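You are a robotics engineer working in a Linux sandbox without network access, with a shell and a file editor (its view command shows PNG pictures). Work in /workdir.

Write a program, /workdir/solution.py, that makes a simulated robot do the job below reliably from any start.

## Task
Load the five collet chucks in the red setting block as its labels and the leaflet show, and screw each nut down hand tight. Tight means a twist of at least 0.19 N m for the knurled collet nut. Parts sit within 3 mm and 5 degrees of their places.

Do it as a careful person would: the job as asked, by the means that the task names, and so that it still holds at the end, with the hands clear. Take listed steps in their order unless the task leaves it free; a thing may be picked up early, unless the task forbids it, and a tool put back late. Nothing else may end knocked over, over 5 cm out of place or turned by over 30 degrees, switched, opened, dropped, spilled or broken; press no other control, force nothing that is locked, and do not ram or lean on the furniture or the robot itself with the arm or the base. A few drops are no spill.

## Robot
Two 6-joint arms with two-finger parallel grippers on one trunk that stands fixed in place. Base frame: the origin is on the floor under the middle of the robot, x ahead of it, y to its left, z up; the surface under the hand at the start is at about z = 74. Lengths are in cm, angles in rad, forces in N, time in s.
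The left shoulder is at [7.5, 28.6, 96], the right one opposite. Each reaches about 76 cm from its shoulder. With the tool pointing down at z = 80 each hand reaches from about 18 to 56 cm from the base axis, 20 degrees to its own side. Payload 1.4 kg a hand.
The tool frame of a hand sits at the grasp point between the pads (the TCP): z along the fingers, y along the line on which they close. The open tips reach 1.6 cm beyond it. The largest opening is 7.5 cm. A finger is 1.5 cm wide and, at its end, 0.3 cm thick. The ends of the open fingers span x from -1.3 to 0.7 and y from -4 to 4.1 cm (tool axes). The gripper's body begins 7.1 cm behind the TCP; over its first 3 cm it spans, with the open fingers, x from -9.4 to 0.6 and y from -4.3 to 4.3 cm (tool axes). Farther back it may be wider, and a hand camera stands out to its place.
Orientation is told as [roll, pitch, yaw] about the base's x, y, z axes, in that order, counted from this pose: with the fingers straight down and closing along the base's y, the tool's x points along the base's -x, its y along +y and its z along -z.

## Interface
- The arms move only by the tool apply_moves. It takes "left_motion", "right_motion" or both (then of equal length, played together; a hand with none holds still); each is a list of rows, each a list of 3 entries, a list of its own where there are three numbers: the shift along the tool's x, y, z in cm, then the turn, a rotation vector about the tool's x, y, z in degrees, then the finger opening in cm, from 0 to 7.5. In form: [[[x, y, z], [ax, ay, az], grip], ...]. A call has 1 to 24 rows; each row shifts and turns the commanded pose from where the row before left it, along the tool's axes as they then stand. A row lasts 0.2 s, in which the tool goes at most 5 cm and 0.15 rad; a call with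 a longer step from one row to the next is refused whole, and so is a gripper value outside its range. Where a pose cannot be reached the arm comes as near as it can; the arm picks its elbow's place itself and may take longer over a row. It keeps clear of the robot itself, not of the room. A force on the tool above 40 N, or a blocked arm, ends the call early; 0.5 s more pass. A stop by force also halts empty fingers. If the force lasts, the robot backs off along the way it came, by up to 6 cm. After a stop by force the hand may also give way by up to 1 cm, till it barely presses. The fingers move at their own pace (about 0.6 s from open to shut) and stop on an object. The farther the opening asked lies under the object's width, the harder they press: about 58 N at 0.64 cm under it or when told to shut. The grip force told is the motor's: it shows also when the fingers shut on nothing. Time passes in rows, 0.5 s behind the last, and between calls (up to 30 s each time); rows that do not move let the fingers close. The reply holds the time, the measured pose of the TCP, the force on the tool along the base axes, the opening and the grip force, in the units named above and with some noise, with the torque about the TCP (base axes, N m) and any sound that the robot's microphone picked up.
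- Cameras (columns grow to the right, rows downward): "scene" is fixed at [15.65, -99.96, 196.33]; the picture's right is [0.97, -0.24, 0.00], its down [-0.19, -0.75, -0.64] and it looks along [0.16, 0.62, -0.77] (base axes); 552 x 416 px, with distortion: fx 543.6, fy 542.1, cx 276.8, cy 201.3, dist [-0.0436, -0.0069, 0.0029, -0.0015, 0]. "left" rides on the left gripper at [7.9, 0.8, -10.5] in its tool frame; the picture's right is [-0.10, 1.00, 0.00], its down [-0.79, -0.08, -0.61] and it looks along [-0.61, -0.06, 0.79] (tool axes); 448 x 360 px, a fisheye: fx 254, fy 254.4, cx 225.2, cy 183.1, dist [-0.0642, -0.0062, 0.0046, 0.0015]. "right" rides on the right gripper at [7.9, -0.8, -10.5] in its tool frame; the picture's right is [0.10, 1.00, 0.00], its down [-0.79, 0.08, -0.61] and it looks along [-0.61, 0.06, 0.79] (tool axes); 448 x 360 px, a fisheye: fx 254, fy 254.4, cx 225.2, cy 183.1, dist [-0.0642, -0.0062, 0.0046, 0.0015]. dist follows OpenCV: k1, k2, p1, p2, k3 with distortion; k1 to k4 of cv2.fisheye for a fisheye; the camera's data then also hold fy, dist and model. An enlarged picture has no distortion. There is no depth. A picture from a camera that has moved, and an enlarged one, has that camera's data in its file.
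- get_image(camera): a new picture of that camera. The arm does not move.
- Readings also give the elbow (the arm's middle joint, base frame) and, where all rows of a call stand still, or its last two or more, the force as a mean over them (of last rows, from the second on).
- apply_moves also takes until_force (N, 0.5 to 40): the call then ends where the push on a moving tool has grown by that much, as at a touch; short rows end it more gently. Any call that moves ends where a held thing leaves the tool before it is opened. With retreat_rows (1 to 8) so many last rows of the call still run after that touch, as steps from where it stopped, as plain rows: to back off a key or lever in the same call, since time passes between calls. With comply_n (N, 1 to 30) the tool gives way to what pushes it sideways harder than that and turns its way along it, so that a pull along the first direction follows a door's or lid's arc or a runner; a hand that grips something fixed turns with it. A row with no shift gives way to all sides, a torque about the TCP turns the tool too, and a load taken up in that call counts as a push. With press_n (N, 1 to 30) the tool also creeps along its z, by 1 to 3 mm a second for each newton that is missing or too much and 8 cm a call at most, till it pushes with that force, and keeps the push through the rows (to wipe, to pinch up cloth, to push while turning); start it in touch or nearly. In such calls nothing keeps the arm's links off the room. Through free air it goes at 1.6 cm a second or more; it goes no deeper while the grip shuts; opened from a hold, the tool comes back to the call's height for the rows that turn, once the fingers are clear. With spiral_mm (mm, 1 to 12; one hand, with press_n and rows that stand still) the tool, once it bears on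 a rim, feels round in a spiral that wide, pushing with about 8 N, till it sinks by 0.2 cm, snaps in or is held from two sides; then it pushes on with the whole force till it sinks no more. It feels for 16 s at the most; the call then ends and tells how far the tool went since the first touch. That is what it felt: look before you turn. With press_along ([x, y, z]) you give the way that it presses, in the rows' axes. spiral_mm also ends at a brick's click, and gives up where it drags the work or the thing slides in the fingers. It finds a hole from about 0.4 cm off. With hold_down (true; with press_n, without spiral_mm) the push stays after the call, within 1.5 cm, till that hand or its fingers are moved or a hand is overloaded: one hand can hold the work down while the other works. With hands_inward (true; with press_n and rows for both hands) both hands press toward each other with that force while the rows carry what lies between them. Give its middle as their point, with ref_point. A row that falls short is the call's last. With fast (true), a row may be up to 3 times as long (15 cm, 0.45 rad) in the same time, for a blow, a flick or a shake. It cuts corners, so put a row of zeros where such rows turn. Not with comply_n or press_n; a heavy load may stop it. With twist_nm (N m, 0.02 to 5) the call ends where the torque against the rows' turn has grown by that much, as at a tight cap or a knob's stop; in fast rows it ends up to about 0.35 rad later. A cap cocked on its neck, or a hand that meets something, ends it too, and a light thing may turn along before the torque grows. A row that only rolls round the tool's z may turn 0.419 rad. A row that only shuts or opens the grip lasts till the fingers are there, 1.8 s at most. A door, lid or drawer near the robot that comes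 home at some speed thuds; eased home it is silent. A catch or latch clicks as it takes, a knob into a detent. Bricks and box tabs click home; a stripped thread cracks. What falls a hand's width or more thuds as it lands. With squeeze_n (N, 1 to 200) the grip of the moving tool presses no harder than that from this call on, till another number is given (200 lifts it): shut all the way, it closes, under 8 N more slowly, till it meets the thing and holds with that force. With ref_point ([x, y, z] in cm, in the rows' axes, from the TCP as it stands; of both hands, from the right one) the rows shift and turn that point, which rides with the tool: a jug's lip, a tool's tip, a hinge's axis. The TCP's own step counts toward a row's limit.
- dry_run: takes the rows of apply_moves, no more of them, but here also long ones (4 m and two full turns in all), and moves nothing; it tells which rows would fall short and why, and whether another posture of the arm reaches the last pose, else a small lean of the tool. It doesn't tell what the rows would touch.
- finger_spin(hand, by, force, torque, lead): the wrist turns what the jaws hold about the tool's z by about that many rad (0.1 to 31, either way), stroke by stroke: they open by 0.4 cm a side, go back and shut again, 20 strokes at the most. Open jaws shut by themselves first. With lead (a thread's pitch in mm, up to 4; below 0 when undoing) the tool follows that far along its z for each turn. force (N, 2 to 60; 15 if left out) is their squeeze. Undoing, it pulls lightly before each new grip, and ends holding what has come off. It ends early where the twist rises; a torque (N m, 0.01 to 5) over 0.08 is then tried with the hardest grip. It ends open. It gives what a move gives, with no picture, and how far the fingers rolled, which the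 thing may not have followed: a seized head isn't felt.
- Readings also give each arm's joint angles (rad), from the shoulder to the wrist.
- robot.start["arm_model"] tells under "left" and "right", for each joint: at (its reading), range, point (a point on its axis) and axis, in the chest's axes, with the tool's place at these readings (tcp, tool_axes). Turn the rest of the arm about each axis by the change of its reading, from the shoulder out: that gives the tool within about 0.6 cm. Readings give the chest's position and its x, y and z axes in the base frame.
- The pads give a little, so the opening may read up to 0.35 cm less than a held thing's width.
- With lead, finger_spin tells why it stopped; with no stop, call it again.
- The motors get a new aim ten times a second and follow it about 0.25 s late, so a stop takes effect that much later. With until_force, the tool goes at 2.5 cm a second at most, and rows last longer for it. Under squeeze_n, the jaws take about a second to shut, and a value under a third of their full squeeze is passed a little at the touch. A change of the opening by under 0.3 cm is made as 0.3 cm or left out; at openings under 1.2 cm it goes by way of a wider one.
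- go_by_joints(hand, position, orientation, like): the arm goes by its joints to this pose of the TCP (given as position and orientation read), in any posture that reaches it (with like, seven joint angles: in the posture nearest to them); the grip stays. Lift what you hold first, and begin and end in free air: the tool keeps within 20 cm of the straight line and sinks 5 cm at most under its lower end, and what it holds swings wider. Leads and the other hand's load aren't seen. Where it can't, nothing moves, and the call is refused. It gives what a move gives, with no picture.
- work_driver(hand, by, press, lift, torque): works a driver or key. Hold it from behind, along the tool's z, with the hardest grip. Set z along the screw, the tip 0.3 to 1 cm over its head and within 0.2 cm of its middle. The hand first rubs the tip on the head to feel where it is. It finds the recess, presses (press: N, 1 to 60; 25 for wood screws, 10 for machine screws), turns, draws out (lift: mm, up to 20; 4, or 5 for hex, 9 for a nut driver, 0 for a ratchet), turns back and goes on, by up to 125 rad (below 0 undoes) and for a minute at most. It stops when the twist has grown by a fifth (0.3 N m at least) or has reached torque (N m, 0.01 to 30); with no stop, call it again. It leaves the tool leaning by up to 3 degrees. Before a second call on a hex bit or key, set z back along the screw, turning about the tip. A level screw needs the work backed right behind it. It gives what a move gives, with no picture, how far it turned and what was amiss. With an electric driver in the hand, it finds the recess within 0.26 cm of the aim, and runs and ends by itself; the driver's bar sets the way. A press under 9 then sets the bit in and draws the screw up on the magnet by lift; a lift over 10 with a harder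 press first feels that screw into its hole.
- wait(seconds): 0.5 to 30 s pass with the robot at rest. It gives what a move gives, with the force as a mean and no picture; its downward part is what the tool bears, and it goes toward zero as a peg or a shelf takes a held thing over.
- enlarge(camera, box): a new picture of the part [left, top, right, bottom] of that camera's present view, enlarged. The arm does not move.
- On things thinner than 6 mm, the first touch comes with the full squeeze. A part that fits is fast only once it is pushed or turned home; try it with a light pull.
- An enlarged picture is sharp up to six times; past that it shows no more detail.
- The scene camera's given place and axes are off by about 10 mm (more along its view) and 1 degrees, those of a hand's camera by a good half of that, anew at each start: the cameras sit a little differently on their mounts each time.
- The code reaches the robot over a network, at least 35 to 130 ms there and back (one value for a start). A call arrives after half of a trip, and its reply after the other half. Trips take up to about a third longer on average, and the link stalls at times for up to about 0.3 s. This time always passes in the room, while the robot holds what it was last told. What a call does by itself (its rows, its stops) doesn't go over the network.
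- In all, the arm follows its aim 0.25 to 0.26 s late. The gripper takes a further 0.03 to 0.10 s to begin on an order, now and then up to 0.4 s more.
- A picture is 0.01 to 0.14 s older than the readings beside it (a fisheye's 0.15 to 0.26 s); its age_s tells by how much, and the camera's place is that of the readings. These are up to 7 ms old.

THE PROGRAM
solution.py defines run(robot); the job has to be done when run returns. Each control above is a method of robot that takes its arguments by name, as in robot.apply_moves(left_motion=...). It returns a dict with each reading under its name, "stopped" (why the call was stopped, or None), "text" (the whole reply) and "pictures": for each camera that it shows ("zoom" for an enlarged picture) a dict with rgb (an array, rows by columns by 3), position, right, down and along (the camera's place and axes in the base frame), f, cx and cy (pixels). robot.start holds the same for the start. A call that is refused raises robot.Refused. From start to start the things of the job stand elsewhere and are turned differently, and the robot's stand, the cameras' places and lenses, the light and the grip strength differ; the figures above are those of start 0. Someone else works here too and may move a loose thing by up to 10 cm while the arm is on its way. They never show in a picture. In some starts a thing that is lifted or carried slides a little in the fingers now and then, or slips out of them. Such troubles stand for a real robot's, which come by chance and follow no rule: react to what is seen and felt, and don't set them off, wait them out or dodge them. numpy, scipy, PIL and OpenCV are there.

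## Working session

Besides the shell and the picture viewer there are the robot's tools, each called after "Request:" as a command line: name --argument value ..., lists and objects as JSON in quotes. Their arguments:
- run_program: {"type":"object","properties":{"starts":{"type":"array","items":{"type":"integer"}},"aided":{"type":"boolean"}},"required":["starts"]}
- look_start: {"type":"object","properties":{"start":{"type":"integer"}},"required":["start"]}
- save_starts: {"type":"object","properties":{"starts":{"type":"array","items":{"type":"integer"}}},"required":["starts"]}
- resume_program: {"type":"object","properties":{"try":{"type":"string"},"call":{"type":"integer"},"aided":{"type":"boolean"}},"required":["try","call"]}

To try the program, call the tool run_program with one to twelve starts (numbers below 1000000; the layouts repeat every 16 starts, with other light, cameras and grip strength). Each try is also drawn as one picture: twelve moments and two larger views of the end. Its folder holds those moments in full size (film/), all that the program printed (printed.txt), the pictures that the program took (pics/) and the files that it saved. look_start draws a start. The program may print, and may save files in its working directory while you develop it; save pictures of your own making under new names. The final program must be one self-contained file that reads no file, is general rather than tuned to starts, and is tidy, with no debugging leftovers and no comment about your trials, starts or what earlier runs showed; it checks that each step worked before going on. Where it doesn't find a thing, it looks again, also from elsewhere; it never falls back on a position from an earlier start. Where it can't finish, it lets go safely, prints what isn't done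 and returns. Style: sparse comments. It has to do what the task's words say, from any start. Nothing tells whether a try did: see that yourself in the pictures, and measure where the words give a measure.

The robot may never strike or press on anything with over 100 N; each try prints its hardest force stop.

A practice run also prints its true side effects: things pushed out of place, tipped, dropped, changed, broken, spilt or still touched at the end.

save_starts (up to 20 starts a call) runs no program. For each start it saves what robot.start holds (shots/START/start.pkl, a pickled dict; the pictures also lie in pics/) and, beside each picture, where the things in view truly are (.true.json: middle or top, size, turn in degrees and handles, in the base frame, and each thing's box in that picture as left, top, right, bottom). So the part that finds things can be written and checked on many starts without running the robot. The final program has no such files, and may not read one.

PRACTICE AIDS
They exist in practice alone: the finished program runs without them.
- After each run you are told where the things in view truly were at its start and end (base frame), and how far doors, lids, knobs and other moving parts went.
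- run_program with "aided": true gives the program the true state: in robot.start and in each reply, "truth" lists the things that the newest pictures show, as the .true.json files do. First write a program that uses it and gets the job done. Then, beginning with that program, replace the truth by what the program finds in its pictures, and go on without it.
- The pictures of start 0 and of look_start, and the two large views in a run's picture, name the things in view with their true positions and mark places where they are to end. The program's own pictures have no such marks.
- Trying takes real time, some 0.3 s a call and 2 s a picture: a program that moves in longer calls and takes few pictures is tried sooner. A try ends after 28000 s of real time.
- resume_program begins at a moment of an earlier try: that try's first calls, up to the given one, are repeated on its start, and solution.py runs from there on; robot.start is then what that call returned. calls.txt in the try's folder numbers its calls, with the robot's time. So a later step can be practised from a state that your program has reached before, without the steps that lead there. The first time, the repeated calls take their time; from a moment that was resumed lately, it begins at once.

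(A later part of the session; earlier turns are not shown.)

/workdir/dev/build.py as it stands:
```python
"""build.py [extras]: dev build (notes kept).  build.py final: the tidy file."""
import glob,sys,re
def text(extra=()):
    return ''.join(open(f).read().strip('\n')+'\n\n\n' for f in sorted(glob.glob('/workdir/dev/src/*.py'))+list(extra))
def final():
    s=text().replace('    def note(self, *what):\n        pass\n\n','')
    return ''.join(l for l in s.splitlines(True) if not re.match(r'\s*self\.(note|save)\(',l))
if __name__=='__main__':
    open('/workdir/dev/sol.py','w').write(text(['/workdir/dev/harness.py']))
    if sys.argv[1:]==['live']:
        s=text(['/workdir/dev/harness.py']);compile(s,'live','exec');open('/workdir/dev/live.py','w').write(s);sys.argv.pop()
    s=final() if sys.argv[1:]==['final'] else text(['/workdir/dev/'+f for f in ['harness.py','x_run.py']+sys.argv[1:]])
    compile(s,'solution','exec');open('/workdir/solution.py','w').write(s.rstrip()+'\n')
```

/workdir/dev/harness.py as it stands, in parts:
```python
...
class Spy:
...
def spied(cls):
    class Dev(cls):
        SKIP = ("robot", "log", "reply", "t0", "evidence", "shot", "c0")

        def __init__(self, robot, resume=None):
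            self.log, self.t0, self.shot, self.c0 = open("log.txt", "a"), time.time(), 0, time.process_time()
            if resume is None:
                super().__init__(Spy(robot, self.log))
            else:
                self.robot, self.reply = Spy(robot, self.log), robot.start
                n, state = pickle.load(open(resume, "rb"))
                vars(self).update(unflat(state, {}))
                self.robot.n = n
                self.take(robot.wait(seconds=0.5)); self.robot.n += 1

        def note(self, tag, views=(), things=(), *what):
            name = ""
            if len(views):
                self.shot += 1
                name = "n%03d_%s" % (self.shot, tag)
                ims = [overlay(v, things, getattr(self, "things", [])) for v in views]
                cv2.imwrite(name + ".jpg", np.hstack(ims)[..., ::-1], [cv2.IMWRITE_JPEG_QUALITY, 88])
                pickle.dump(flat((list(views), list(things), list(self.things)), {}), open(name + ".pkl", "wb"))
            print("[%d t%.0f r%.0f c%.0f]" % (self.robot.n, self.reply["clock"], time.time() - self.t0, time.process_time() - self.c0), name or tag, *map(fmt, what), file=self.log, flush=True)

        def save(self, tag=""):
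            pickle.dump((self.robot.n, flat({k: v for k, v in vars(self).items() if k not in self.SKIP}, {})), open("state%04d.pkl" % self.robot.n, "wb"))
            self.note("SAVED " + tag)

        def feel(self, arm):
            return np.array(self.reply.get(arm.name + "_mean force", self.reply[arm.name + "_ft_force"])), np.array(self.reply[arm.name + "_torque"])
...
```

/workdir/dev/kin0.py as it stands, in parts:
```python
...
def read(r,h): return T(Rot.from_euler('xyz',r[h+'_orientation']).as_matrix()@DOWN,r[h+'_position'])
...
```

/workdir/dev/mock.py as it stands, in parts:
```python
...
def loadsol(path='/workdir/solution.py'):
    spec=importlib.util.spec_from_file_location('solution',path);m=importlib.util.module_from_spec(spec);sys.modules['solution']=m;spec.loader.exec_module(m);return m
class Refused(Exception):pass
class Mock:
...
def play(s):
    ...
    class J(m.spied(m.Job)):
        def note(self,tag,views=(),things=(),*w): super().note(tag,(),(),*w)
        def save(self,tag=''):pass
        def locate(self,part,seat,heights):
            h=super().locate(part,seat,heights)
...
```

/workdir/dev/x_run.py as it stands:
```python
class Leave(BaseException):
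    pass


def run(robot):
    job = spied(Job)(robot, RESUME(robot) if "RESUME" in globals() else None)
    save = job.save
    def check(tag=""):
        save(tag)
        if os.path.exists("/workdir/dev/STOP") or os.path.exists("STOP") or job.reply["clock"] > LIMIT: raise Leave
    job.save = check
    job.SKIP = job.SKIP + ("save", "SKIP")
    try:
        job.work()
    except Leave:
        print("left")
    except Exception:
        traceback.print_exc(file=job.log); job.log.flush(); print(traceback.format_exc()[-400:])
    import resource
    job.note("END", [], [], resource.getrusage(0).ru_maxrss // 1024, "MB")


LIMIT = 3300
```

Request:
run_program --starts '[46,47,48,49,53,56,59,37,40,43,51,57]'

```text
start 46: the program ran to its end; ended at 41 s after 37 calls; force stops 0; side effects: none; picture: runs/021_start46/film.png
truly, at the start (base frame, cm): collet chuck middle [37.6, 37.0, 81.0], turned -90.0 degrees; red collet middle [39.4, -30.3, 75.8], turned 52.0 degrees; gold twist drill middle [53.2, -29.2, 79.0], turned -88.0 degrees; collet chuck middle [45.5, 47.5, 75.9], turned -107.0 degrees; yellow collet middle [39.3, -5.5, 75.8], turned -7.0 degrees; silver slot drill middle [53.7, -41.2, 78.0], turned -88.0 degrees; collet chuck middle [35.5, 6.9, 76.2], turned -128.0 degrees; green collet middle [46.8, -4.3, 75.8], turned 106.0 degrees; grey reamer middle [53.6, -37.2, 79.6], turned -88.0 degrees; collet chuck middle [33.2, 15.2, 76.2], turned -94.0 degrees; blue collet middle [58.7, -23.1, 75.8], turned -20.0 degrees; black spot drill middle [53.1, -25.2, 78.4], turned -88.0 degrees; collet chuck middle [49.2, 14.8, 76.2], turned -37.0 degrees; white collet middle [47.4, -14.0, 75.8], turned 72.0 degrees; purple end mill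 middle [53.4, -33.2, 78.5], turned -88.0 degrees; knurled collet nut middle [42.0, -12.2, 75.1], turned 146.0 degrees
truly, at the end (base frame, cm): collet chuck middle [37.6, 37.0, 81.0], turned -90.0 degrees; red collet middle [39.4, -30.3, 75.8], turned 52.0 degrees; gold twist drill middle [53.2, -29.2, 79.0], turned -88.0 degrees; collet chuck middle [45.5, 47.5, 75.9], turned -107.0 degrees; yellow collet middle [39.3, -5.5, 75.8], turned -7.0 degrees; silver slot drill middle [53.7, -41.2, 78.0], turned -88.0 degrees; collet chuck middle [35.5, 6.9, 76.2], turned -128.0 degrees; green collet middle [46.8, -4.3, 75.8], turned 106.0 degrees; grey reamer middle [53.6, -37.2, 79.6], turned -88.0 degrees; collet chuck middle [33.2, 15.2, 76.2], turned -94.0 degrees; blue collet middle [58.7, -23.1, 75.8], turned -20.0 degrees; black spot drill middle [53.1, -25.2, 78.4], turned -88.0 degrees; collet chuck middle [49.2, 14.8, 76.2], turned -37.0 degrees; white collet middle [47.4, -14.0, 75.8], turned 72.0 degrees; purple end mill middle [53.4, -33.2, 78.5], turned -88.0 degrees; knurled collet nut middle [42.0, -12.2, 75.1], turned 146.0 degrees
ve
    pickle.dump((self.robot.n, flat({k: v for k, v in vars(self).items() if k not in self.SKIP}, {})), open("state%04d.pkl" % self.robot.n, "wb"))
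    ~~~~~~~~~~~^^^^^^^^^^^^^^^^^^^^^^^^^^^^^^^^^^^^^^^^^^^^^^^^^^^^^^^^^^^^^^^^^^^^^^^^^^^^^^^^^^^^^^^^^^^^^^^^^^^^^^^^^^^^^^^^^^^^^^^^^^^^^^^^^^^
_pickle.PicklingError: Can't pickle <class '<run_path>.Trouble'>: import of module '<run_path>' failed

start 47: the program ran to its end; ended at 38 s after 37 calls; force stops 0; side effects: none; picture: runs/021_start47/film.png
truly, at the start (base frame, cm): collet chuck middle [57.5, 26.9, 75.9], turned 176.0 degrees; red collet middle [35.6, -30.3, 75.8], turned 48.0 degrees; gold twist drill middle [55.4, -29.8, 79.0], turned -93.0 degrees; collet chuck middle [34.3, 45.0, 76.0], turned 153.0 degrees; yellow collet middle [30.8, -16.5, 75.8], turned 138.0 degrees; silver slot drill middle [54.9, -41.8, 78.0], turned -93.0 degrees; collet chuck middle [37.7, -0.5, 76.2], turned 151.0 degrees; green collet middle [50.4, -12.0, 75.8], turned 147.0 degrees; grey reamer middle [55.1, -37.8, 79.6], turned -93.0 degrees; collet chuck middle [40.5, 14.6, 76.2], turned 58.0 degrees; blue collet middle [44.5, -43.3, 75.8], turned -15.0 degrees; black spot drill middle [55.6, -25.8, 78.4], turned -93.0 degrees; collet chuck middle [49.3, 11.3, 76.2], turned -17.0 degrees; white collet middle [44.6, -47.6, 75.8], turned 165.0 degrees; purple end mill middle [55.2, -33.8, 78.5], turned -93.0 degrees; knurled collet nut middle [36.9, -15.4, 75.1], turned -84.0 degrees
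truly, at the end (base frame, cm): collet chuck middle [57.5, 26.9, 75.9], turned 176.0 degrees; red collet middle [35.6, -30.3, 75.8], turned 48.0 degrees; gold twist drill middle [55.4, -29.8, 79.0], turned -93.0 degrees; collet chuck middle [34.3, 45.0, 76.0], turned 153.0 degrees; yellow collet middle [30.8, -16.5, 75.8], turned 138.0 degrees; silver slot drill middle [54.9, -41.8, 78.0], turned -93.0 degrees; collet chuck middle [37.7, -0.5, 76.2], turned 151.0 degrees; green collet middle [50.4, -12.0, 75.8], turned 147.0 degrees; grey reamer middle [55.1, -37.8, 79.6], turned -93.0 degrees; collet chuck middle [40.5, 14.6, 76.2], turned 58.0 degrees; blue collet middle [44.5, -43.3, 75.8], turned -15.0 degrees; black spot drill middle [55.6, -25.8, 78.4], turned -93.0 degrees; collet chuck middle [49.3, 11.3, 76.2], turned -17.0 degrees; white collet middle [44.6, -47.6, 75.8], turned 165.0 degrees; purple end mill middle [55.2, -33.8, 78.5], turned -93.0 degrees; knurled collet nut middle [36.9, -15.4, 75.1], turned -84.0 degrees
ve
    pickle.dump((self.robot.n, flat({k: v for k, v in vars(self).items() if k not in self.SKIP}, {})), open("state%04d.pkl" % self.robot.n, "wb"))
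    ~~~~~~~~~~~^^^^^^^^^^^^^^^^^^^^^^^^^^^^^^^^^^^^^^^^^^^^^^^^^^^^^^^^^^^^^^^^^^^^^^^^^^^^^^^^^^^^^^^^^^^^^^^^^^^^^^^^^^^^^^^^^^^^^^^^^^^^^^^^^^^
_pickle.PicklingError: Can't pickle <class '<run_path>.Trouble'>: import of module '<run_path>' failed

start 48: the program ran to its end; ended at 38 s after 37 calls; force stops 0; side effects: none; picture: runs/021_start48/film.png
truly, at the start (base frame, cm): collet chuck middle [26.6, 31.9, 75.9], turned -30.0 degrees; red collet middle [63.2, -41.4, 75.8], turned 23.0 degrees; gold twist drill middle [47.3, -37.4, 79.0], turned -86.0 degrees; collet chuck middle [41.9, 37.4, 76.2], turned -117.0 degrees; yellow collet middle [57.3, -30.6, 74.9], turned 61.0 degrees; silver slot drill middle [48.1, -49.3, 78.0], turned -86.0 degrees; collet chuck middle [42.7, 0.8, 76.2], turned -44.0 degrees; green collet middle [56.8, -38.1, 75.8], turned -51.0 degrees; grey reamer middle [47.9, -45.3, 79.6], turned -86.0 degrees; collet chuck middle [28.1, -1.7, 75.9], turned 134.0 degrees; blue collet middle [29.9, -43.1, 75.8], turned -128.0 degrees; black spot drill middle [47.0, -33.4, 78.4], turned -86.0 degrees; collet chuck middle [57.0, 24.5, 75.9], turned 113.0 degrees; white collet middle [39.8, -7.7, 75.8], turned -10.0 degrees; purple end mill middle [47.6, -41.4, 78.5], turned -86.0 degrees; knurled collet nut middle [61.3, -29.7, 75.1], turned -138.0 degrees
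truly, at the end (base frame, cm): collet chuck middle [26.6, 31.9, 75.9], turned -30.0 degrees; red collet middle [63.2, -41.4, 75.8], turned 23.0 degrees; gold twist drill middle [47.3, -37.4, 79.0], turned -86.0 degrees; collet chuck middle [41.9, 37.4, 76.2], turned -117.0 degrees; yellow collet middle [57.3, -30.6, 74.9], turned 61.0 degrees; silver slot drill middle [48.1, -49.3, 78.0], turned -86.0 degrees; collet chuck middle [42.7, 0.8, 76.2], turned -44.0 degrees; green collet middle [56.8, -38.1, 75.8], turned -51.0 degrees; grey reamer middle [47.9, -45.3, 79.6], turned -86.0 degrees; collet chuck middle [28.1, -1.7, 75.9], turned 134.0 degrees; blue collet middle [29.9, -43.1, 75.8], turned -128.0 degrees; black spot drill middle [47.0, -33.4, 78.4], turned -86.0 degrees; collet chuck middle [57.0, 24.5, 75.9], turned 113.0 degrees; white collet middle [39.8, -7.7, 75.8], turned -10.0 degrees; purple end mill middle [47.6, -41.4, 78.5], turned -86.0 degrees; knurled collet nut middle [61.3, -29.7, 75.1], turned -138.0 degrees
ve
    pickle.dump((self.robot.n, flat({k: v for k, v in vars(self).items() if k not in self.SKIP}, {})), open("state%04d.pkl" % self.robot.n, "wb"))
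    ~~~~~~~~~~~^^^^^^^^^^^^^^^^^^^^^^^^^^^^^^^^^^^^^^^^^^^^^^^^^^^^^^^^^^^^^^^^^^^^^^^^^^^^^^^^^^^^^^^^^^^^^^^^^^^^^^^^^^^^^^^^^^^^^^^^^^^^^^^^^^^
_pickle.PicklingError: Can't pickle <class '<run_path>.Trouble'>: import of module '<run_path>' failed

start 49: the program ran to its end; ended at 42 s after 37 calls; force stops 0; side effects: none; picture: runs/021_start49/film.png
truly, at the start (base frame, cm): collet chuck middle [40.3, 26.1, 75.9], turned 63.0 degrees; red collet middle [62.5, -8.8, 75.8], turned 78.0 degrees; gold twist drill middle [50.5, -19.2, 79.0], turned -101.0 degrees; collet chuck middle [32.7, 33.1, 81.0], turned -13.0 degrees; yellow collet middle [45.3, -23.5, 75.0], turned -90.0 degrees; silver slot drill middle [48.2, -31.0, 78.0], turned -101.0 degrees; collet chuck middle [26.4, 20.1, 76.2], turned -147.0 degrees; green collet middle [60.6, -3.5, 75.8], turned -149.0 degrees; grey reamer middle [49.0, -27.0, 79.6], turned -101.0 degrees; collet chuck middle [38.2, 59.5, 76.2], turned -86.0 degrees; blue collet middle [34.0, -7.9, 75.8], turned -33.0 degrees; black spot drill middle [51.3, -15.3, 78.4], turned -101.0 degrees; collet chuck middle [52.2, 38.2, 76.2], turned 8.0 degrees; white collet middle [26.7, -18.7, 75.8], turned 159.0 degrees; purple end mill middle [49.8, -23.1, 78.5], turned -101.0 degrees; knurled collet nut middle [37.3, 16.2, 75.1], turned 150.0 degrees
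truly, at the end (base frame, cm): collet chuck middle [40.3, 26.1, 75.9], turned 63.0 degrees; red collet middle [62.5, -8.8, 75.8], turned 78.0 degrees; gold twist drill middle [50.5, -19.2, 79.0], turned -101.0 degrees; collet chuck middle [32.7, 33.1, 81.0], turned -13.0 degrees; yellow collet middle [45.3, -23.5, 75.0], turned -90.0 degrees; silver slot drill middle [48.2, -31.0, 78.0], turned -101.0 degrees; collet chuck middle [26.4, 20.1, 76.2], turned -147.0 degrees; green collet middle [60.6, -3.5, 75.8], turned -149.0 degrees; grey reamer middle [49.0, -27.0, 79.6], turned -101.0 degrees; collet chuck middle [38.2, 59.5, 76.2], turned -86.0 degrees; blue collet middle [34.0, -7.9, 75.8], turned -33.0 degrees; black spot drill middle [51.3, -15.3, 78.4], turned -101.0 degrees; collet chuck middle [52.2, 38.2, 76.2], turned 8.0 degrees; white collet middle [26.7, -18.7, 75.8], turned 159.0 degrees; purple end mill middle [49.8, -23.1, 78.5], turned -101.0 degrees; knurled collet nut middle [37.3, 16.2, 75.1], turned 150.0 degrees
ve
    pickle.dump((self.robot.n, flat({k: v for k, v in vars(self).items() if k not in self.SKIP}, {})), open("state%04d.pkl" % self.robot.n, "wb"))
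    ~~~~~~~~~~~^^^^^^^^^^^^^^^^^^^^^^^^^^^^^^^^^^^^^^^^^^^^^^^^^^^^^^^^^^^^^^^^^^^^^^^^^^^^^^^^^^^^^^^^^^^^^^^^^^^^^^^^^^^^^^^^^^^^^^^^^^^^^^^^^^^
_pickle.PicklingError: Can't pickle <class '<run_path>.Trouble'>: import of module '<run_path>' failed

start 53: the program ran to its end; ended at 95 s after 57 calls; force stops 0; side effects: none; picture: runs/021_start53/film.png
truly, at the start (base frame, cm): collet chuck middle [53.8, 40.3, 75.9], turned -64.0 degrees; red collet middle [64.3, -0.5, 75.8], turned 102.0 degrees; gold twist drill middle [64.3, -25.1, 79.0], turned -103.0 degrees; collet chuck middle [38.2, 5.3, 76.2], turned 57.0 degrees; yellow collet middle [34.7, -31.6, 75.8], turned -101.0 degrees; silver slot drill middle [61.6, -36.8, 78.0], turned -103.0 degrees; collet chuck middle [63.3, 32.7, 76.2], turned 154.0 degrees; green collet middle [37.1, -14.1, 75.8], turned 124.0 degrees; grey reamer middle [62.5, -32.9, 79.6], turned -103.0 degrees; collet chuck middle [50.0, 8.3, 76.2], turned -10.0 degrees; blue collet middle [41.7, -22.2, 75.0], turned -90.0 degrees; black spot drill middle [65.2, -21.2, 78.4], turned -103.0 degrees; collet chuck middle [36.5, 16.6, 75.9], turned -75.0 degrees; white collet middle [46.8, 2.0, 75.8], turned -75.0 degrees; purple end mill middle [63.4, -29.0, 78.5], turned -103.0 degrees; knurled collet nut middle [43.6, -5.7, 75.1], turned -163.0 degrees
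truly, at the end (base frame, cm): collet chuck middle [53.8, 40.3, 75.9], turned -64.0 degrees; red collet middle [48.5, -11.2, 75.8], turned 102.0 degrees; gold twist drill middle [64.3, -25.1, 79.0], turned -103.0 degrees; collet chuck middle [38.2, 5.3, 76.2], turned 57.0 degrees; yellow collet middle [34.7, -31.6, 75.8], turned -101.0 degrees; silver slot drill middle [61.6, -36.8, 78.0], turned -103.0 degrees; collet chuck middle [63.3, 32.7, 76.2], turned 154.0 degrees; green collet middle [37.1, -14.1, 75.8], turned 124.0 degrees; grey reamer middle [62.5, -32.9, 79.6], turned -103.0 degrees; collet chuck middle [50.0, 8.3, 76.2], turned -10.0 degrees; blue collet middle [41.7, -22.2, 75.0], turned -90.0 degrees; black spot drill middle [65.2, -21.2, 78.4], turned -103.0 degrees; collet chuck middle [36.5, 16.6, 75.9], turned -75.0 degrees; white collet middle [46.8, 2.0, 75.8], turned -75.0 degrees; purple end mill middle [63.4, -29.0, 78.5], turned -103.0 degrees; knurled collet nut middle [43.6, -5.7, 75.1], turned -163.0 degrees
ve
    pickle.dump((self.robot.n, flat({k: v for k, v in vars(self).items() if k not in self.SKIP}, {})), open("state%04d.pkl" % self.robot.n, "wb"))
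    ~~~~~~~~~~~^^^^^^^^^^^^^^^^^^^^^^^^^^^^^^^^^^^^^^^^^^^^^^^^^^^^^^^^^^^^^^^^^^^^^^^^^^^^^^^^^^^^^^^^^^^^^^^^^^^^^^^^^^^^^^^^^^^^^^^^^^^^^^^^^^^
_pickle.PicklingError: Can't pickle <class '<run_path>.Trouble'>: import of module '<run_path>' failed

start 56: the program ran to its end; ended at 152 s after 87 calls; force stops 0; side effects: none; picture: runs/021_start56/film.png
truly, at the start (base frame, cm): collet chuck middle [31.1, 41.1, 75.9], turned 15.0 degrees; red collet middle [50.1, -4.7, 74.9], turned 58.0 degrees; gold twist drill middle [56.8, -21.7, 79.0], turned -65.0 degrees; collet chuck middle [38.1, 20.7, 76.3], turned -58.0 degrees; yellow collet middle [42.8, 2.3, 75.8], turned 56.0 degrees; silver slot drill middle [61.7, -32.6, 78.0], turned -65.0 degrees; collet chuck middle [59.4, 31.5, 76.2], turned 94.0 degrees; green collet middle [45.9, -3.9, 75.8], turned -157.0 degrees; grey reamer middle [60.1, -29.0, 79.6], turned -65.0 degrees; collet chuck middle [62.0, 51.3, 75.9], turned 6.0 degrees; blue collet middle [45.2, -39.6, 75.8], turned -101.0 degrees; black spot drill middle [55.1, -18.1, 78.4], turned -65.0 degrees; collet chuck middle [54.8, 40.6, 75.9], turned -43.0 degrees; white collet middle [47.1, 1.1, 75.8], turned -168.0 degrees; purple end mill middle [58.4, -25.4, 78.5], turned -65.0 degrees; knurled collet nut middle [43.4, 24.0, 75.1], turned 79.0 degrees
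truly, at the end (base frame, cm): collet chuck middle [31.1, 41.1, 75.9], turned 15.0 degrees; red collet middle [50.1, -4.7, 74.9], turned 58.0 degrees; gold twist drill middle [56.8, -21.7, 79.0], turned -65.0 degrees; collet chuck middle [38.1, 20.7, 76.3], turned -58.0 degrees; yellow collet middle [42.8, 2.3, 75.8], turned 56.0 degrees; silver slot drill middle [61.7, -32.6, 78.0], turned -65.0 degrees; collet chuck middle [59.4, 31.5, 76.2], turned 94.0 degrees; green collet middle [45.9, -3.9, 75.8], turned -157.0 degrees; grey reamer middle [60.1, -29.0, 79.6], turned -65.0 degrees; collet chuck middle [62.0, 51.3, 75.9], turned 6.0 degrees; blue collet middle [45.2, -39.6, 75.8], turned -101.0 degrees; black spot drill middle [55.1, -18.1, 78.4], turned -65.0 degrees; collet chuck middle [54.8, 40.6, 75.9], turned -43.0 degrees; white collet middle [47.1, 1.1, 75.8], turned -168.0 degrees; purple end mill middle [58.4, -25.4, 78.5], turned -65.0 degrees; knurled collet nut middle [43.4, 24.0, 75.1], turned 79.0 degrees
ve
    pickle.dump((self.robot.n, flat({k: v for k, v in vars(self).items() if k not in self.SKIP}, {})), open("state%04d.pkl" % self.robot.n, "wb"))
    ~~~~~~~~~~~^^^^^^^^^^^^^^^^^^^^^^^^^^^^^^^^^^^^^^^^^^^^^^^^^^^^^^^^^^^^^^^^^^^^^^^^^^^^^^^^^^^^^^^^^^^^^^^^^^^^^^^^^^^^^^^^^^^^^^^^^^^^^^^^^^^
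_pickle.PicklingError: Can't pickle <class '<run_path>.Trouble'>: import of module '<run_path>' failed

start 59: the program ran to its end; ended at 80 s after 48 calls; force stops 0; side effects: none; picture: runs/021_start59/film.png
truly, at the start (base frame, cm): collet chuck middle [34.5, 40.5, 75.9], turned 124.0 degrees; red collet middle [16.3, -53.4, 75.8], turned 113.0 degrees; gold twist drill middle [37.2, -41.2, 79.0], turned -85.0 degrees; collet chuck middle [42.9, 24.4, 76.2], turned -78.0 degrees; yellow collet middle [45.5, -39.4, 75.8], turned -18.0 degrees; silver slot drill middle [38.3, -53.2, 78.0], turned -85.0 degrees; collet chuck middle [41.9, 11.9, 76.2], turned 147.0 degrees; green collet middle [24.3, -20.9, 75.8], turned -153.0 degrees; grey reamer middle [38.0, -49.2, 79.6], turned -85.0 degrees; collet chuck middle [25.3, 4.1, 75.9], turned 77.0 degrees; blue collet middle [47.9, -25.4, 74.9], turned -92.0 degrees; black spot drill middle [36.8, -37.3, 78.4], turned -85.0 degrees; collet chuck middle [34.8, 12.4, 76.2], turned -163.0 degrees; white collet middle [39.2, -32.5, 74.9], turned 178.0 degrees; purple end mill middle [37.6, -45.2, 78.5], turned -85.0 degrees; knurled collet nut middle [33.0, -9.1, 75.1], turned -64.0 degrees
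truly, at the end (base frame, cm): collet chuck middle [34.5, 40.5, 75.9], turned 124.0 degrees; red collet middle [16.3, -53.4, 75.8], turned 113.0 degrees; gold twist drill middle [37.2, -41.2, 79.0], turned -85.0 degrees; collet chuck middle [42.9, 24.4, 76.2], turned -78.0 degrees; yellow collet middle [45.5, -39.4, 75.8], turned -18.0 degrees; silver slot drill middle [38.3, -53.2, 78.0], turned -85.0 degrees; collet chuck middle [41.9, 11.9, 76.2], turned 147.0 degrees; green collet middle [24.3, -20.9, 75.8], turned -153.0 degrees; grey reamer middle [38.0, -49.2, 79.6], turned -85.0 degrees; collet chuck middle [25.3, 4.1, 75.9], turned 77.0 degrees; blue collet middle [47.9, -25.4, 74.9], turned -92.0 degrees; black spot drill middle [36.8, -37.3, 78.4], turned -85.0 degrees; collet chuck middle [34.8, 12.4, 76.2], turned -163.0 degrees; white collet middle [39.2, -32.5, 74.9], turned 178.0 degrees; purple end mill middle [37.6, -45.2, 78.5], turned -85.0 degrees; knurled collet nut middle [33.0, -9.1, 75.1], turned -64.0 degrees
ve
    pickle.dump((self.robot.n, flat({k: v for k, v in vars(self).items() if k not in self.SKIP}, {})), open("state%04d.pkl" % self.robot.n, "wb"))
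    ~~~~~~~~~~~^^^^^^^^^^^^^^^^^^^^^^^^^^^^^^^^^^^^^^^^^^^^^^^^^^^^^^^^^^^^^^^^^^^^^^^^^^^^^^^^^^^^^^^^^^^^^^^^^^^^^^^^^^^^^^^^^^^^^^^^^^^^^^^^^^^
_pickle.PicklingError: Can't pickle <class '<run_path>.Trouble'>: import of module '<run_path>' failed

start 37: the program ran to its end; ended at 97 s after 54 calls; force stops 0; side effects: none; picture: runs/021_start37/film.png
truly, at the start (base frame, cm): collet chuck middle [53.8, 40.3, 75.9], turned -64.0 degrees; red collet middle [64.3, -0.5, 75.8], turned 102.0 degrees; gold twist drill middle [64.3, -25.1, 79.0], turned -103.0 degrees; collet chuck middle [38.2, 5.3, 76.2], turned 57.0 degrees; yellow collet middle [34.6, -31.6, 75.8], turned -101.0 degrees; silver slot drill middle [61.6, -36.8, 78.0], turned -103.0 degrees; collet chuck middle [63.3, 32.6, 76.2], turned 154.0 degrees; green collet middle [37.1, -14.1, 75.8], turned 124.0 degrees; grey reamer middle [62.5, -32.9, 79.6], turned -103.0 degrees; collet chuck middle [50.0, 8.3, 76.2], turned -10.0 degrees; blue collet middle [41.6, -22.2, 75.0], turned -90.0 degrees; black spot drill middle [65.2, -21.2, 78.4], turned -103.0 degrees; collet chuck middle [36.5, 16.6, 75.9], turned -75.0 degrees; white collet middle [46.8, 2.0, 75.8], turned -75.0 degrees; purple end mill middle [63.4, -29.0, 78.5], turned -103.0 degrees; knurled collet nut middle [43.6, -5.8, 75.1], turned -163.0 degrees
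truly, at the end (base frame, cm): collet chuck middle [53.8, 40.3, 75.9], turned -64.0 degrees; red collet middle [48.1, -11.1, 75.8], turned 98.0 degrees; gold twist drill middle [64.3, -25.1, 79.0], turned -103.0 degrees; collet chuck middle [38.2, 5.3, 76.2], turned 57.0 degrees; yellow collet middle [34.6, -31.6, 75.8], turned -101.0 degrees; silver slot drill middle [61.6, -36.8, 78.0], turned -103.0 degrees; collet chuck middle [63.3, 32.6, 76.2], turned 154.0 degrees; green collet middle [37.1, -14.1, 75.8], turned 124.0 degrees; grey reamer middle [62.5, -32.9, 79.6], turned -103.0 degrees; collet chuck middle [50.0, 8.3, 76.2], turned -10.0 degrees; blue collet middle [41.6, -22.2, 75.0], turned -90.0 degrees; black spot drill middle [65.2, -21.2, 78.4], turned -103.0 degrees; collet chuck middle [36.5, 16.6, 75.9], turned -75.0 degrees; white collet middle [46.8, 2.0, 75.8], turned -75.0 degrees; purple end mill middle [63.4, -29.0, 78.5], turned -103.0 degrees; knurled collet nut middle [43.6, -5.8, 75.1], turned -163.0 degrees
ve
    pickle.dump((self.robot.n, flat({k: v for k, v in vars(self).items() if k not in self.SKIP}, {})), open("state%04d.pkl" % self.robot.n, "wb"))
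    ~~~~~~~~~~~^^^^^^^^^^^^^^^^^^^^^^^^^^^^^^^^^^^^^^^^^^^^^^^^^^^^^^^^^^^^^^^^^^^^^^^^^^^^^^^^^^^^^^^^^^^^^^^^^^^^^^^^^^^^^^^^^^^^^^^^^^^^^^^^^^^
_pickle.PicklingError: Can't pickle <class '<run_path>.Trouble'>: import of module '<run_path>' failed

start 40: the program ran to its end; ended at 168 s after 87 calls; force stops 0; side effects: none; picture: runs/021_start40/film.png
truly, at the start (base frame, cm): collet chuck middle [31.1, 41.1, 75.9], turned 15.0 degrees; red collet middle [50.1, -4.7, 74.9], turned 58.0 degrees; gold twist drill middle [56.8, -21.7, 79.0], turned -65.0 degrees; collet chuck middle [38.1, 20.7, 76.3], turned -58.0 degrees; yellow collet middle [42.8, 2.3, 75.8], turned 56.0 degrees; silver slot drill middle [61.7, -32.6, 78.0], turned -65.0 degrees; collet chuck middle [59.4, 31.5, 76.2], turned 94.0 degrees; green collet middle [45.9, -3.9, 75.8], turned -157.0 degrees; grey reamer middle [60.1, -29.0, 79.6], turned -65.0 degrees; collet chuck middle [62.0, 51.3, 75.9], turned 6.0 degrees; blue collet middle [45.2, -39.6, 75.8], turned -101.0 degrees; black spot drill middle [55.1, -18.1, 78.4], turned -65.0 degrees; collet chuck middle [54.8, 40.6, 75.9], turned -43.0 degrees; white collet middle [47.1, 1.1, 75.8], turned -168.0 degrees; purple end mill middle [58.4, -25.4, 78.5], turned -65.0 degrees; knurled collet nut middle [43.4, 24.0, 75.1], turned 79.0 degrees
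truly, at the end (base frame, cm): collet chuck middle [31.1, 41.1, 75.9], turned 15.0 degrees; red collet middle [50.1, -4.7, 74.9], turned 58.0 degrees; gold twist drill middle [56.8, -21.7, 79.0], turned -65.0 degrees; collet chuck middle [38.1, 20.7, 76.3], turned -58.0 degrees; yellow collet middle [42.8, 2.3, 75.8], turned 56.0 degrees; silver slot drill middle [61.7, -32.6, 78.0], turned -65.0 degrees; collet chuck middle [59.4, 31.5, 76.2], turned 94.0 degrees; green collet middle [45.9, -3.9, 75.8], turned -157.0 degrees; grey reamer middle [60.1, -29.0, 79.6], turned -65.0 degrees; collet chuck middle [62.0, 51.3, 75.9], turned 6.0 degrees; blue collet middle [45.2, -39.6, 75.8], turned -101.0 degrees; black spot drill middle [55.1, -18.1, 78.4], turned -65.0 degrees; collet chuck middle [54.8, 40.6, 75.9], turned -43.0 degrees; white collet middle [47.1, 1.1, 75.8], turned -168.0 degrees; purple end mill middle [58.4, -25.4, 78.5], turned -65.0 degrees; knurled collet nut middle [43.4, 24.0, 75.1], turned 79.0 degrees
ve
    pickle.dump((self.robot.n, flat({k: v for k, v in vars(self).items() if k not in self.SKIP}, {})), open("state%04d.pkl" % self.robot.n, "wb"))
    ~~~~~~~~~~~^^^^^^^^^^^^^^^^^^^^^^^^^^^^^^^^^^^^^^^^^^^^^^^^^^^^^^^^^^^^^^^^^^^^^^^^^^^^^^^^^^^^^^^^^^^^^^^^^^^^^^^^^^^^^^^^^^^^^^^^^^^^^^^^^^^
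_pickle.PicklingError: Can't pickle <class '<run_path>.Trouble'>: import of module '<run_path>' failed

start 43: the program ran to its end; ended at 138 s after 89 calls; force stops 0; side effects: none; picture: runs/021_start43/film.png
truly, at the start (base frame, cm): collet chuck middle [34.5, 40.5, 75.9], turned 124.0 degrees; red collet middle [16.3, -53.4, 75.8], turned 113.0 degrees; gold twist drill middle [37.2, -41.3, 79.0], turned -85.0 degrees; collet chuck middle [42.9, 24.4, 76.2], turned -78.0 degrees; yellow collet middle [45.5, -39.5, 75.8], turned -18.0 degrees; silver slot drill middle [38.3, -53.2, 78.0], turned -85.0 degrees; collet chuck middle [41.9, 11.9, 76.2], turned 147.0 degrees; green collet middle [24.3, -20.9, 75.8], turned -153.0 degrees; grey reamer middle [37.9, -49.2, 79.6], turned -85.0 degrees; collet chuck middle [25.3, 4.1, 75.9], turned 77.0 degrees; blue collet middle [47.9, -25.4, 74.9], turned -92.0 degrees; black spot drill middle [36.8, -37.3, 78.4], turned -85.0 degrees; collet chuck middle [34.8, 12.4, 76.2], turned -163.0 degrees; white collet middle [39.2, -32.5, 74.9], turned 178.0 degrees; purple end mill middle [37.6, -45.2, 78.5], turned -85.0 degrees; knurled collet nut middle [33.0, -9.1, 75.1], turned -64.0 degrees
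truly, at the end (base frame, cm): collet chuck middle [34.5, 40.5, 75.9], turned 124.0 degrees; red collet middle [16.3, -53.4, 75.8], turned 113.0 degrees; gold twist drill middle [37.2, -41.3, 79.0], turned -85.0 degrees; collet chuck middle [42.9, 24.4, 76.2], turned -78.0 degrees; yellow collet middle [45.5, -39.5, 75.8], turned -18.0 degrees; silver slot drill middle [38.3, -53.2, 78.0], turned -85.0 degrees; collet chuck middle [41.9, 11.9, 76.2], turned 147.0 degrees; green collet middle [24.3, -20.9, 75.8], turned -153.0 degrees; grey reamer middle [37.9, -49.2, 79.6], turned -85.0 degrees; collet chuck middle [25.3, 4.1, 75.9], turned 77.0 degrees; blue collet middle [46.5, -56.4, 74.9], turned 157.0 degrees; black spot drill middle [36.8, -37.3, 78.4], turned -85.0 degrees; collet chuck middle [34.8, 12.4, 76.2], turned -163.0 degrees; white collet middle [39.2, -32.5, 74.9], turned 178.0 degrees; purple end mill middle [37.6, -45.2, 78.5], turned -85.0 degrees; knurled collet nut middle [33.0, -9.1, 75.1], turned -64.0 degrees
ve
    pickle.dump((self.robot.n, flat({k: v for k, v in vars(self).items() if k not in self.SKIP}, {})), open("state%04d.pkl" % self.robot.n, "wb"))
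    ~~~~~~~~~~~^^^^^^^^^^^^^^^^^^^^^^^^^^^^^^^^^^^^^^^^^^^^^^^^^^^^^^^^^^^^^^^^^^^^^^^^^^^^^^^^^^^^^^^^^^^^^^^^^^^^^^^^^^^^^^^^^^^^^^^^^^^^^^^^^^^
_pickle.PicklingError: Can't pickle <class '<run_path>.Trouble'>: import of module '<run_path>' failed

start 51: the program ran to its end; ended at 77 s after 43 calls; force stops 0; side effects: none; picture: runs/021_start51/film.png
truly, at the start (base frame, cm): collet chuck middle [26.7, 31.7, 76.0], turned -135.0 degrees; red collet middle [38.2, -12.6, 75.8], turned -85.0 degrees; gold twist drill middle [49.3, -35.2, 79.0], turned -83.0 degrees; collet chuck middle [52.7, 25.1, 76.2], turned -159.0 degrees; yellow collet middle [51.0, -60.1, 75.8], turned -54.0 degrees; silver slot drill middle [50.8, -47.1, 78.0], turned -83.0 degrees; collet chuck middle [45.0, 8.5, 76.2], turned 1.0 degrees; green collet middle [33.0, -45.8, 75.8], turned 70.0 degrees; grey reamer middle [50.3, -43.1, 79.6], turned -83.0 degrees; collet chuck middle [49.8, 42.7, 76.0], turned 80.0 degrees; blue collet middle [43.5, -10.2, 75.8], turned 174.0 degrees; black spot drill middle [48.8, -31.2, 78.4], turned -83.0 degrees; collet chuck middle [39.0, -2.8, 76.2], turned 90.0 degrees; white collet middle [28.1, -38.9, 75.8], turned -102.0 degrees; purple end mill middle [49.8, -39.2, 78.5], turned -83.0 degrees; knurled collet nut middle [38.1, 1.6, 75.1], turned 79.0 degrees
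truly, at the end (base frame, cm): collet chuck middle [26.7, 31.7, 76.0], turned -135.0 degrees; red collet middle [38.2, -12.6, 75.8], turned -85.0 degrees; gold twist drill middle [49.3, -35.2, 79.0], turned -83.0 degrees; collet chuck middle [52.7, 25.1, 76.2], turned -159.0 degrees; yellow collet middle [51.0, -60.1, 75.8], turned -54.0 degrees; silver slot drill middle [50.8, -47.1, 78.0], turned -83.0 degrees; collet chuck middle [45.0, 8.5, 76.2], turned 1.0 degrees; green collet middle [33.0, -45.8, 75.8], turned 70.0 degrees; grey reamer middle [50.3, -43.1, 79.6], turned -83.0 degrees; collet chuck middle [49.8, 42.7, 76.0], turned 80.0 degrees; blue collet middle [43.5, -10.2, 75.8], turned 174.0 degrees; black spot drill middle [48.8, -31.2, 78.4], turned -83.0 degrees; collet chuck middle [39.0, -2.8, 76.2], turned 90.0 degrees; white collet middle [28.1, -38.9, 75.8], turned -102.0 degrees; purple end mill middle [49.8, -39.2, 78.5], turned -83.0 degrees; knurled collet nut middle [38.1, 1.6, 75.1], turned 79.0 degrees
ve
    pickle.dump((self.robot.n, flat({k: v for k, v in vars(self).items() if k not in self.SKIP}, {})), open("state%04d.pkl" % self.robot.n, "wb"))
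    ~~~~~~~~~~~^^^^^^^^^^^^^^^^^^^^^^^^^^^^^^^^^^^^^^^^^^^^^^^^^^^^^^^^^^^^^^^^^^^^^^^^^^^^^^^^^^^^^^^^^^^^^^^^^^^^^^^^^^^^^^^^^^^^^^^^^^^^^^^^^^^
_pickle.PicklingError: Can't pickle <class '<run_path>.Trouble'>: import of module '<run_path>' failed

start 57: the program ran to its end; ended at 76 s after 40 calls; force stops 0; side effects: none; picture: runs/021_start57/film.png
truly, at the start (base frame, cm): collet chuck middle [44.0, 7.3, 75.9], turned -42.0 degrees; red collet middle [54.1, -22.5, 76.8], turned 28.0 degrees; gold twist drill middle [57.7, -32.9, 79.0], turned -82.0 degrees; collet chuck middle [32.9, 9.5, 76.2], turned 56.0 degrees; yellow collet middle [36.4, -27.7, 75.8], turned 126.0 degrees; silver slot drill middle [59.4, -44.8, 78.0], turned -82.0 degrees; collet chuck middle [47.5, -15.2, 76.2], turned 166.0 degrees; green collet middle [36.3, -5.5, 75.8], turned -54.0 degrees; grey reamer middle [58.8, -40.9, 79.6], turned -82.0 degrees; collet chuck middle [50.1, 17.1, 76.0], turned 11.0 degrees; blue collet middle [56.8, -51.8, 75.8], turned 70.0 degrees; black spot drill middle [57.1, -29.0, 78.4], turned -82.0 degrees; collet chuck middle [42.3, 0.2, 76.3], turned 134.0 degrees; white collet middle [33.3, -9.6, 75.8], turned 7.0 degrees; purple end mill middle [58.3, -36.9, 78.5], turned -82.0 degrees; knurled collet nut middle [65.7, -23.4, 75.1], turned -111.0 degrees
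truly, at the end (base frame, cm): collet chuck middle [44.0, 7.3, 75.9], turned -42.0 degrees; red collet middle [54.1, -22.5, 76.8], turned 28.0 degrees; gold twist drill middle [57.7, -32.9, 79.0], turned -82.0 degrees; collet chuck middle [32.9, 9.5, 76.2], turned 56.0 degrees; yellow collet middle [36.4, -27.7, 75.8], turned 126.0 degrees; silver slot drill middle [59.4, -44.8, 78.0], turned -82.0 degrees; collet chuck middle [47.5, -15.2, 76.2], turned 166.0 degrees; green collet middle [36.3, -5.5, 75.8], turned -54.0 degrees; grey reamer middle [58.8, -40.9, 79.6], turned -82.0 degrees; collet chuck middle [50.1, 17.1, 76.0], turned 11.0 degrees; blue collet middle [56.8, -51.8, 75.8], turned 70.0 degrees; black spot drill middle [57.1, -29.0, 78.4], turned -82.0 degrees; collet chuck middle [42.3, 0.2, 76.3], turned 134.0 degrees; white collet middle [33.3, -9.6, 75.8], turned 7.0 degrees; purple end mill middle [58.3, -36.9, 78.5], turned -82.0 degrees; knurled collet nut middle [65.7, -23.4, 75.1], turned -111.0 degrees
ve
    pickle.dump((self.robot.n, flat({k: v for k, v in vars(self).items() if k not in self.SKIP}, {})), open("state%04d.pkl" % self.robot.n, "wb"))
    ~~~~~~~~~~~^^^^^^^^^^^^^^^^^^^^^^^^^^^^^^^^^^^^^^^^^^^^^^^^^^^^^^^^^^^^^^^^^^^^^^^^^^^^^^^^^^^^^^^^^^^^^^^^^^^^^^^^^^^^^^^^^^^^^^^^^^^^^^^^^^^
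_pickle.PicklingError: Can't pickle <class '<run_path>.Trouble'>: import of module '<run_path>' failed
```

```bash
cd /workdir/dev; python3 - <<'E'
p='harness.py';s=open(p).read()
s=s.replace('"shot", "c0")','"shot", "c0", "mishaps")').replace("self.robot, self.reply = Spy(robot, self.log), robot.start\n","self.robot, self.reply, self.mishaps = Spy(robot, self.log), robot.start, (Trouble, robot.Refused, ValueError, cv2.error)\n")
open(p,'w').write(s)
p='mock.py';s=open(p).read()
s=s.replace("def save(self,tag=''):pass","def save(self,tag=''):\n            if self.robot.n<150: super().save(tag)").replace("sys.modules['solution']=m;spec.loader.exec_module(m);return m","sys.modules['solution']=m;spec.loader.exec_module(m);del sys.modules['solution'];return m")
open(p,'w').write(s)
E
python3 build.py; timeout 300 python3 mock.py 17; ls /tmp/m/17; python3 st.py 021 | cut -c1-200; grep -c Traceback ../runs/021*/log.txt | tr '\n' ' '; grep -h TROUBLE ../runs/021*/log.txt
```

```text
All five chucks are loaded and tight.
17 sim 1941 calls 1050 pics 199 cpu 29 moves 24 trouble 0 set()
log.txt
moves.pkl
state0000.pkl
state0025.pkl
state0044.pkl
state0069.pkl
state0087.pkl
state0104.pkl
state0130.pkl
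state0148.pkl
== 021_start37
 <foundmissing ()>
37 collet6(64,-0)l c5.0>No g3.9/39 h84 !_pickle.PicklingError: Can't pickle <class '<run_path>.Trouble'>: impo
END t97 r242 c29
== 021_start40
 <foundmissing ((nut 0))> <inspectn001_> <inspectn002_> <inspectn003_> <inspectn004_> <inspectn005_> <inspectn006_> <inspectn007_> <inspectn008_> !_pickle.PicklingError: Can't pickle <class '<run_path
END t168 r320 c32
== 021_start43
 <foundmissing ()>
37 collet10(47,-25)r c2.1>No g2.4/100 p95 h90
52 nut(47,-12)r c0.6>No g2.1/10 p83 h79
72 nut(17,-28)r c4.5>No g2.3/19 h92 !_pickle.PicklingError: Can't pickle <class '<run_path>.Trouble'>: impo
END t138 r306 c27
== 021_start46
 <foundmissing ()> !_pickle.PicklingError: Can't pickle <class '<run_path>.Trouble'>: impo
END t41 r173 c30
== 021_start47
 <foundmissing ()> !_pickle.PicklingError: Can't pickle <class '<run_path>.Trouble'>: impo
END t38 r208 c28
== 021_start48
 <foundmissing ()> !_pickle.PicklingError: Can't pickle <class '<run_path>.Trouble'>: impo
END t38 r205 c27
== 021_start49
 <foundmissing ()> !_pickle.PicklingError: Can't pickle <class '<run_path>.Trouble'>: impo
END t41 r208 c29
== 021_start51
 <foundmissing ((chuck 0))> <inspectn001_> !_pickle.PicklingError: Can't pickle <class '<run_path>.Trouble'>: impo
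END t77 r220 c30
== 021_start53
 <foundmissing ()>
37 collet6(64,-0)l c4.9>No g4.0/38 h81 !_pickle.PicklingError: Can't pickle <class '<run_path>.Trouble'>: impo
END t95 r244 c28
== 021_start56
 <foundmissing ((nut 0))> <inspectn001_> <inspectn002_> <inspectn003_> <inspectn004_> <inspectn005_> <inspectn006_> <inspectn007_> <inspectn008_> !_pickle.PicklingError: Can't pickle <class '<run_path
END t152 r312 c32
== 021_start57
 <foundmissing ()>
37 nut(68,-4)r c7.6>No g2.4/53 p79 !!the nut needs another grip !_pickle.PicklingError: Can't pickle <class '<run_path>.Trouble'>: impo
END t76 r224 c31
== 021_start59
 <foundmissing ()>
37 nut(47,-12)r c1.4>No g2.4/10 p71 !!the nut is not between the fingers !_pickle.PicklingError: Can't pickle <class '<run_path>.Trouble'>: impo
END t80 r240 c26
../runs/021_start37/log.txt:1 ../runs/021_start40/log.txt:1 ../runs/021_start43/log.txt:1 ../runs/021_start46/log.txt:1 ../runs/021_start47/log.txt:1 ../runs/021_start48/log.txt:1 ../runs/021_start49/log.txt:1 ../runs/021_start51/log.txt:1 ../runs/021_start53/log.txt:1 ../runs/021_start56/log.txt:1 ../runs/021_start57/log.txt:1 ../runs/021_start59/log.txt:1 [40 t76 r224 c31] TROUBLE the nut needs another grip
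[48 t80 r240 c26] TROUBLE the nut is not between the fingers
```

```bash
cd /workdir/dev; cat ../runs/021_start56/log.txt | cut -c1-700 | grep -v "^ \|watch" | head -14; cat ../runs/021_start59/log.txt | cut -c1-600 | head -8;  cat ../runs/021_start57/log.txt | cut -c1-200 | head -5; ls ../shots/8 ../shots/8/pics; python3 - <<'E'
import cv2
im=cv2.imread('/workdir/shots/8/pics/000_scene.png');cv2.imwrite('/tmp/a.png',cv2.resize(im,None,fx=2.6,fy=2.6,interpolation=cv2.INTER_CUBIC))
E
```

```text
[37 t39 r176 c25] found (cutter8@[ 62.3 -32.9  78. ] cutter10@[ 55.6 -18.3  78.5] cutter12@[ 59.  -25.6  78.6] cutter6@[ 57.2 -22.   79.1] cutter9@[ 60.6 -29.2  79.7] chuck@[59.8 31.5 76.1] chuck@[55.3 40.7 75.9] chuck@[38.6 20.7 76.2] chuck@[31.2 41.3 75.9] chuck@[62.1 51.5 75.9] nut@[36.4  7.3 75. ] nut@[ 34.5 -15.2  75.1] nut@[ 38.7 -27.8  75.2] nut@[ 48.6 -34.6  75.1] collet6@[50.6 -4.8 75. ] collet8@[43.2  2.2 75.8] collet9@[46.3 -4.1 75.8] collet10@[ 45.5 -39.9  75.8] collet12@[47.5  0.9 75.8]) doubtful (nut@[56.6 -8.1 75.9] nut@[55.8 27.8 75.9] nut@[56.4 -8.2 75.9] nut@[55.6 28.1 75.9]) missing ((nut 0))
[44 t75 r211 c26] n001_inspect [56.56 -8.08 75.91] () () (nut@[54.6 -7.9 75.8] nut@[57.4 -7.7 75.9] nut@[57.4 -7.8 75.9] nut@[54.7 -7.8 75.9]) (0.28 0.28 0.28 0.24)
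[50 t84 r225 c27] n002_inspect [55.77 27.83 75.86] () () (nut@[57.3 27.9 75.9]) (0.25)
[56 t96 r242 c27] n003_inspect [29.3 -0.  75.5] () () () ()
[61 t103 r252 c28] n004_inspect [29.3 10.2 75.5] () () () ()
[67 t114 r266 c28] n005_inspect [ 29.6 -54.6  75.5] () () () ()
[74 t127 r282 c29] n006_inspect [51.5 11.4 75.5] () () (nut@[44.1 22.5 75.1]) (0.22)
[80 t137 r294 c29] n007_inspect [ 29.3 -15.3  75.5] () () () ()
[87 t152 r312 c31] n008_inspect [61.7 -0.9 75.5] () () (nut@[58.  -7.9 75.9] nut@[58.  -7.9 75.9] nut@[54.8 -8.1 75.9] nut@[54.9 -8.1 75.9] nut@[53.6 -7.2 75.9]) (0.32 0.27 0.27 0.26 0.22)
Traceback (most recent call last):
_pickle.PicklingError: Can't pickle <class '<run_path>.Trouble'>: import of module '<run_path>' failed
[87 t152 r312 c32] END 208 MB
[37 t38 r193 c24] found (cutter10@[ 35.6 -37.1  78.4] cutter9@[ 36.8 -49.1  79.7] cutter8@[ 37.2 -53.   78.1] cutter12@[ 36.4 -45.1  78.6] cutter6@[ 36.  -41.1  79.1] chuck@[33.2 40.8 75.9] chuck@[41.6 24.7 76.1] chuck@[40.6 12.1 76.1] chuck@[33.5 12.6 76.1] chuck@[24.   4.3 75.9] nut@[ 25.9 -15.3  75.1] nut@[31.7 -8.9 75. ] nut@[ 29.6 -58.2  75.2] nut@[ 47.4 -11.7  75. ] nut@[ 16.8 -28.2  75.2] collet6@[ 15.2 -53.2  76. ] collet8@[ 44.3 -39.3  75.8] collet9@[ 23.  -20.8  75.9] collet10@[ 46.8 -25.2  75. ] collet12@[ 38.  -32.4  75. ]) doubtful () missing ()
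[37 t38 r200 c26] MOVE nut@[ 47.4 -11.7  75. ] right 1.40 to None [31.08 -2.31 74.  ] 2.37 10.00
[39 t67 r227 c26] n001_pregrasp 0.71 [ 0.43  1.56 -0.  ]
[45 t76 r235 c26] closed 0.00 3.50 [-0.04  0.12  0.22 -0.   -0.    0.  ]
[48 t80 r240 c26] TROUBLE the nut is not between the fingers
Traceback (most recent call last):
  File "solution.py", line 2524, in run
    job.work()
[37 t38 r181 c29] found (cutter6@[ 57.5 -33.   79.1] cutter9@[ 58.6 -40.9  79.7] cutter8@[ 59.2 -44.9  78. ] cutter12@[ 58.1 -37.   78.6] cutter10@[ 56.9 -29.   78.4] chuck@[32.5  9.5 76.2] chuck@[ 47
[37 t38 r190 c31] MOVE nut@[68.  -4.5 75. ] right 7.56 to None [ 46.94 -52.93  74.  ] 2.35 53.31
[40 t76 r224 c31] n001_pregrasp 0.79 [ 0.06 -0.61 -0.15]
[40 t76 r224 c31] TROUBLE the nut needs another grip
Traceback (most recent call last):
../shots/8:
pics
start.pkl

../shots/8/pics:
000_left.json
000_left.png
000_left.true.json
000_right.json
000_right.png
000_right.true.json
000_scene.json
000_scene.png
000_scene.true.json
```

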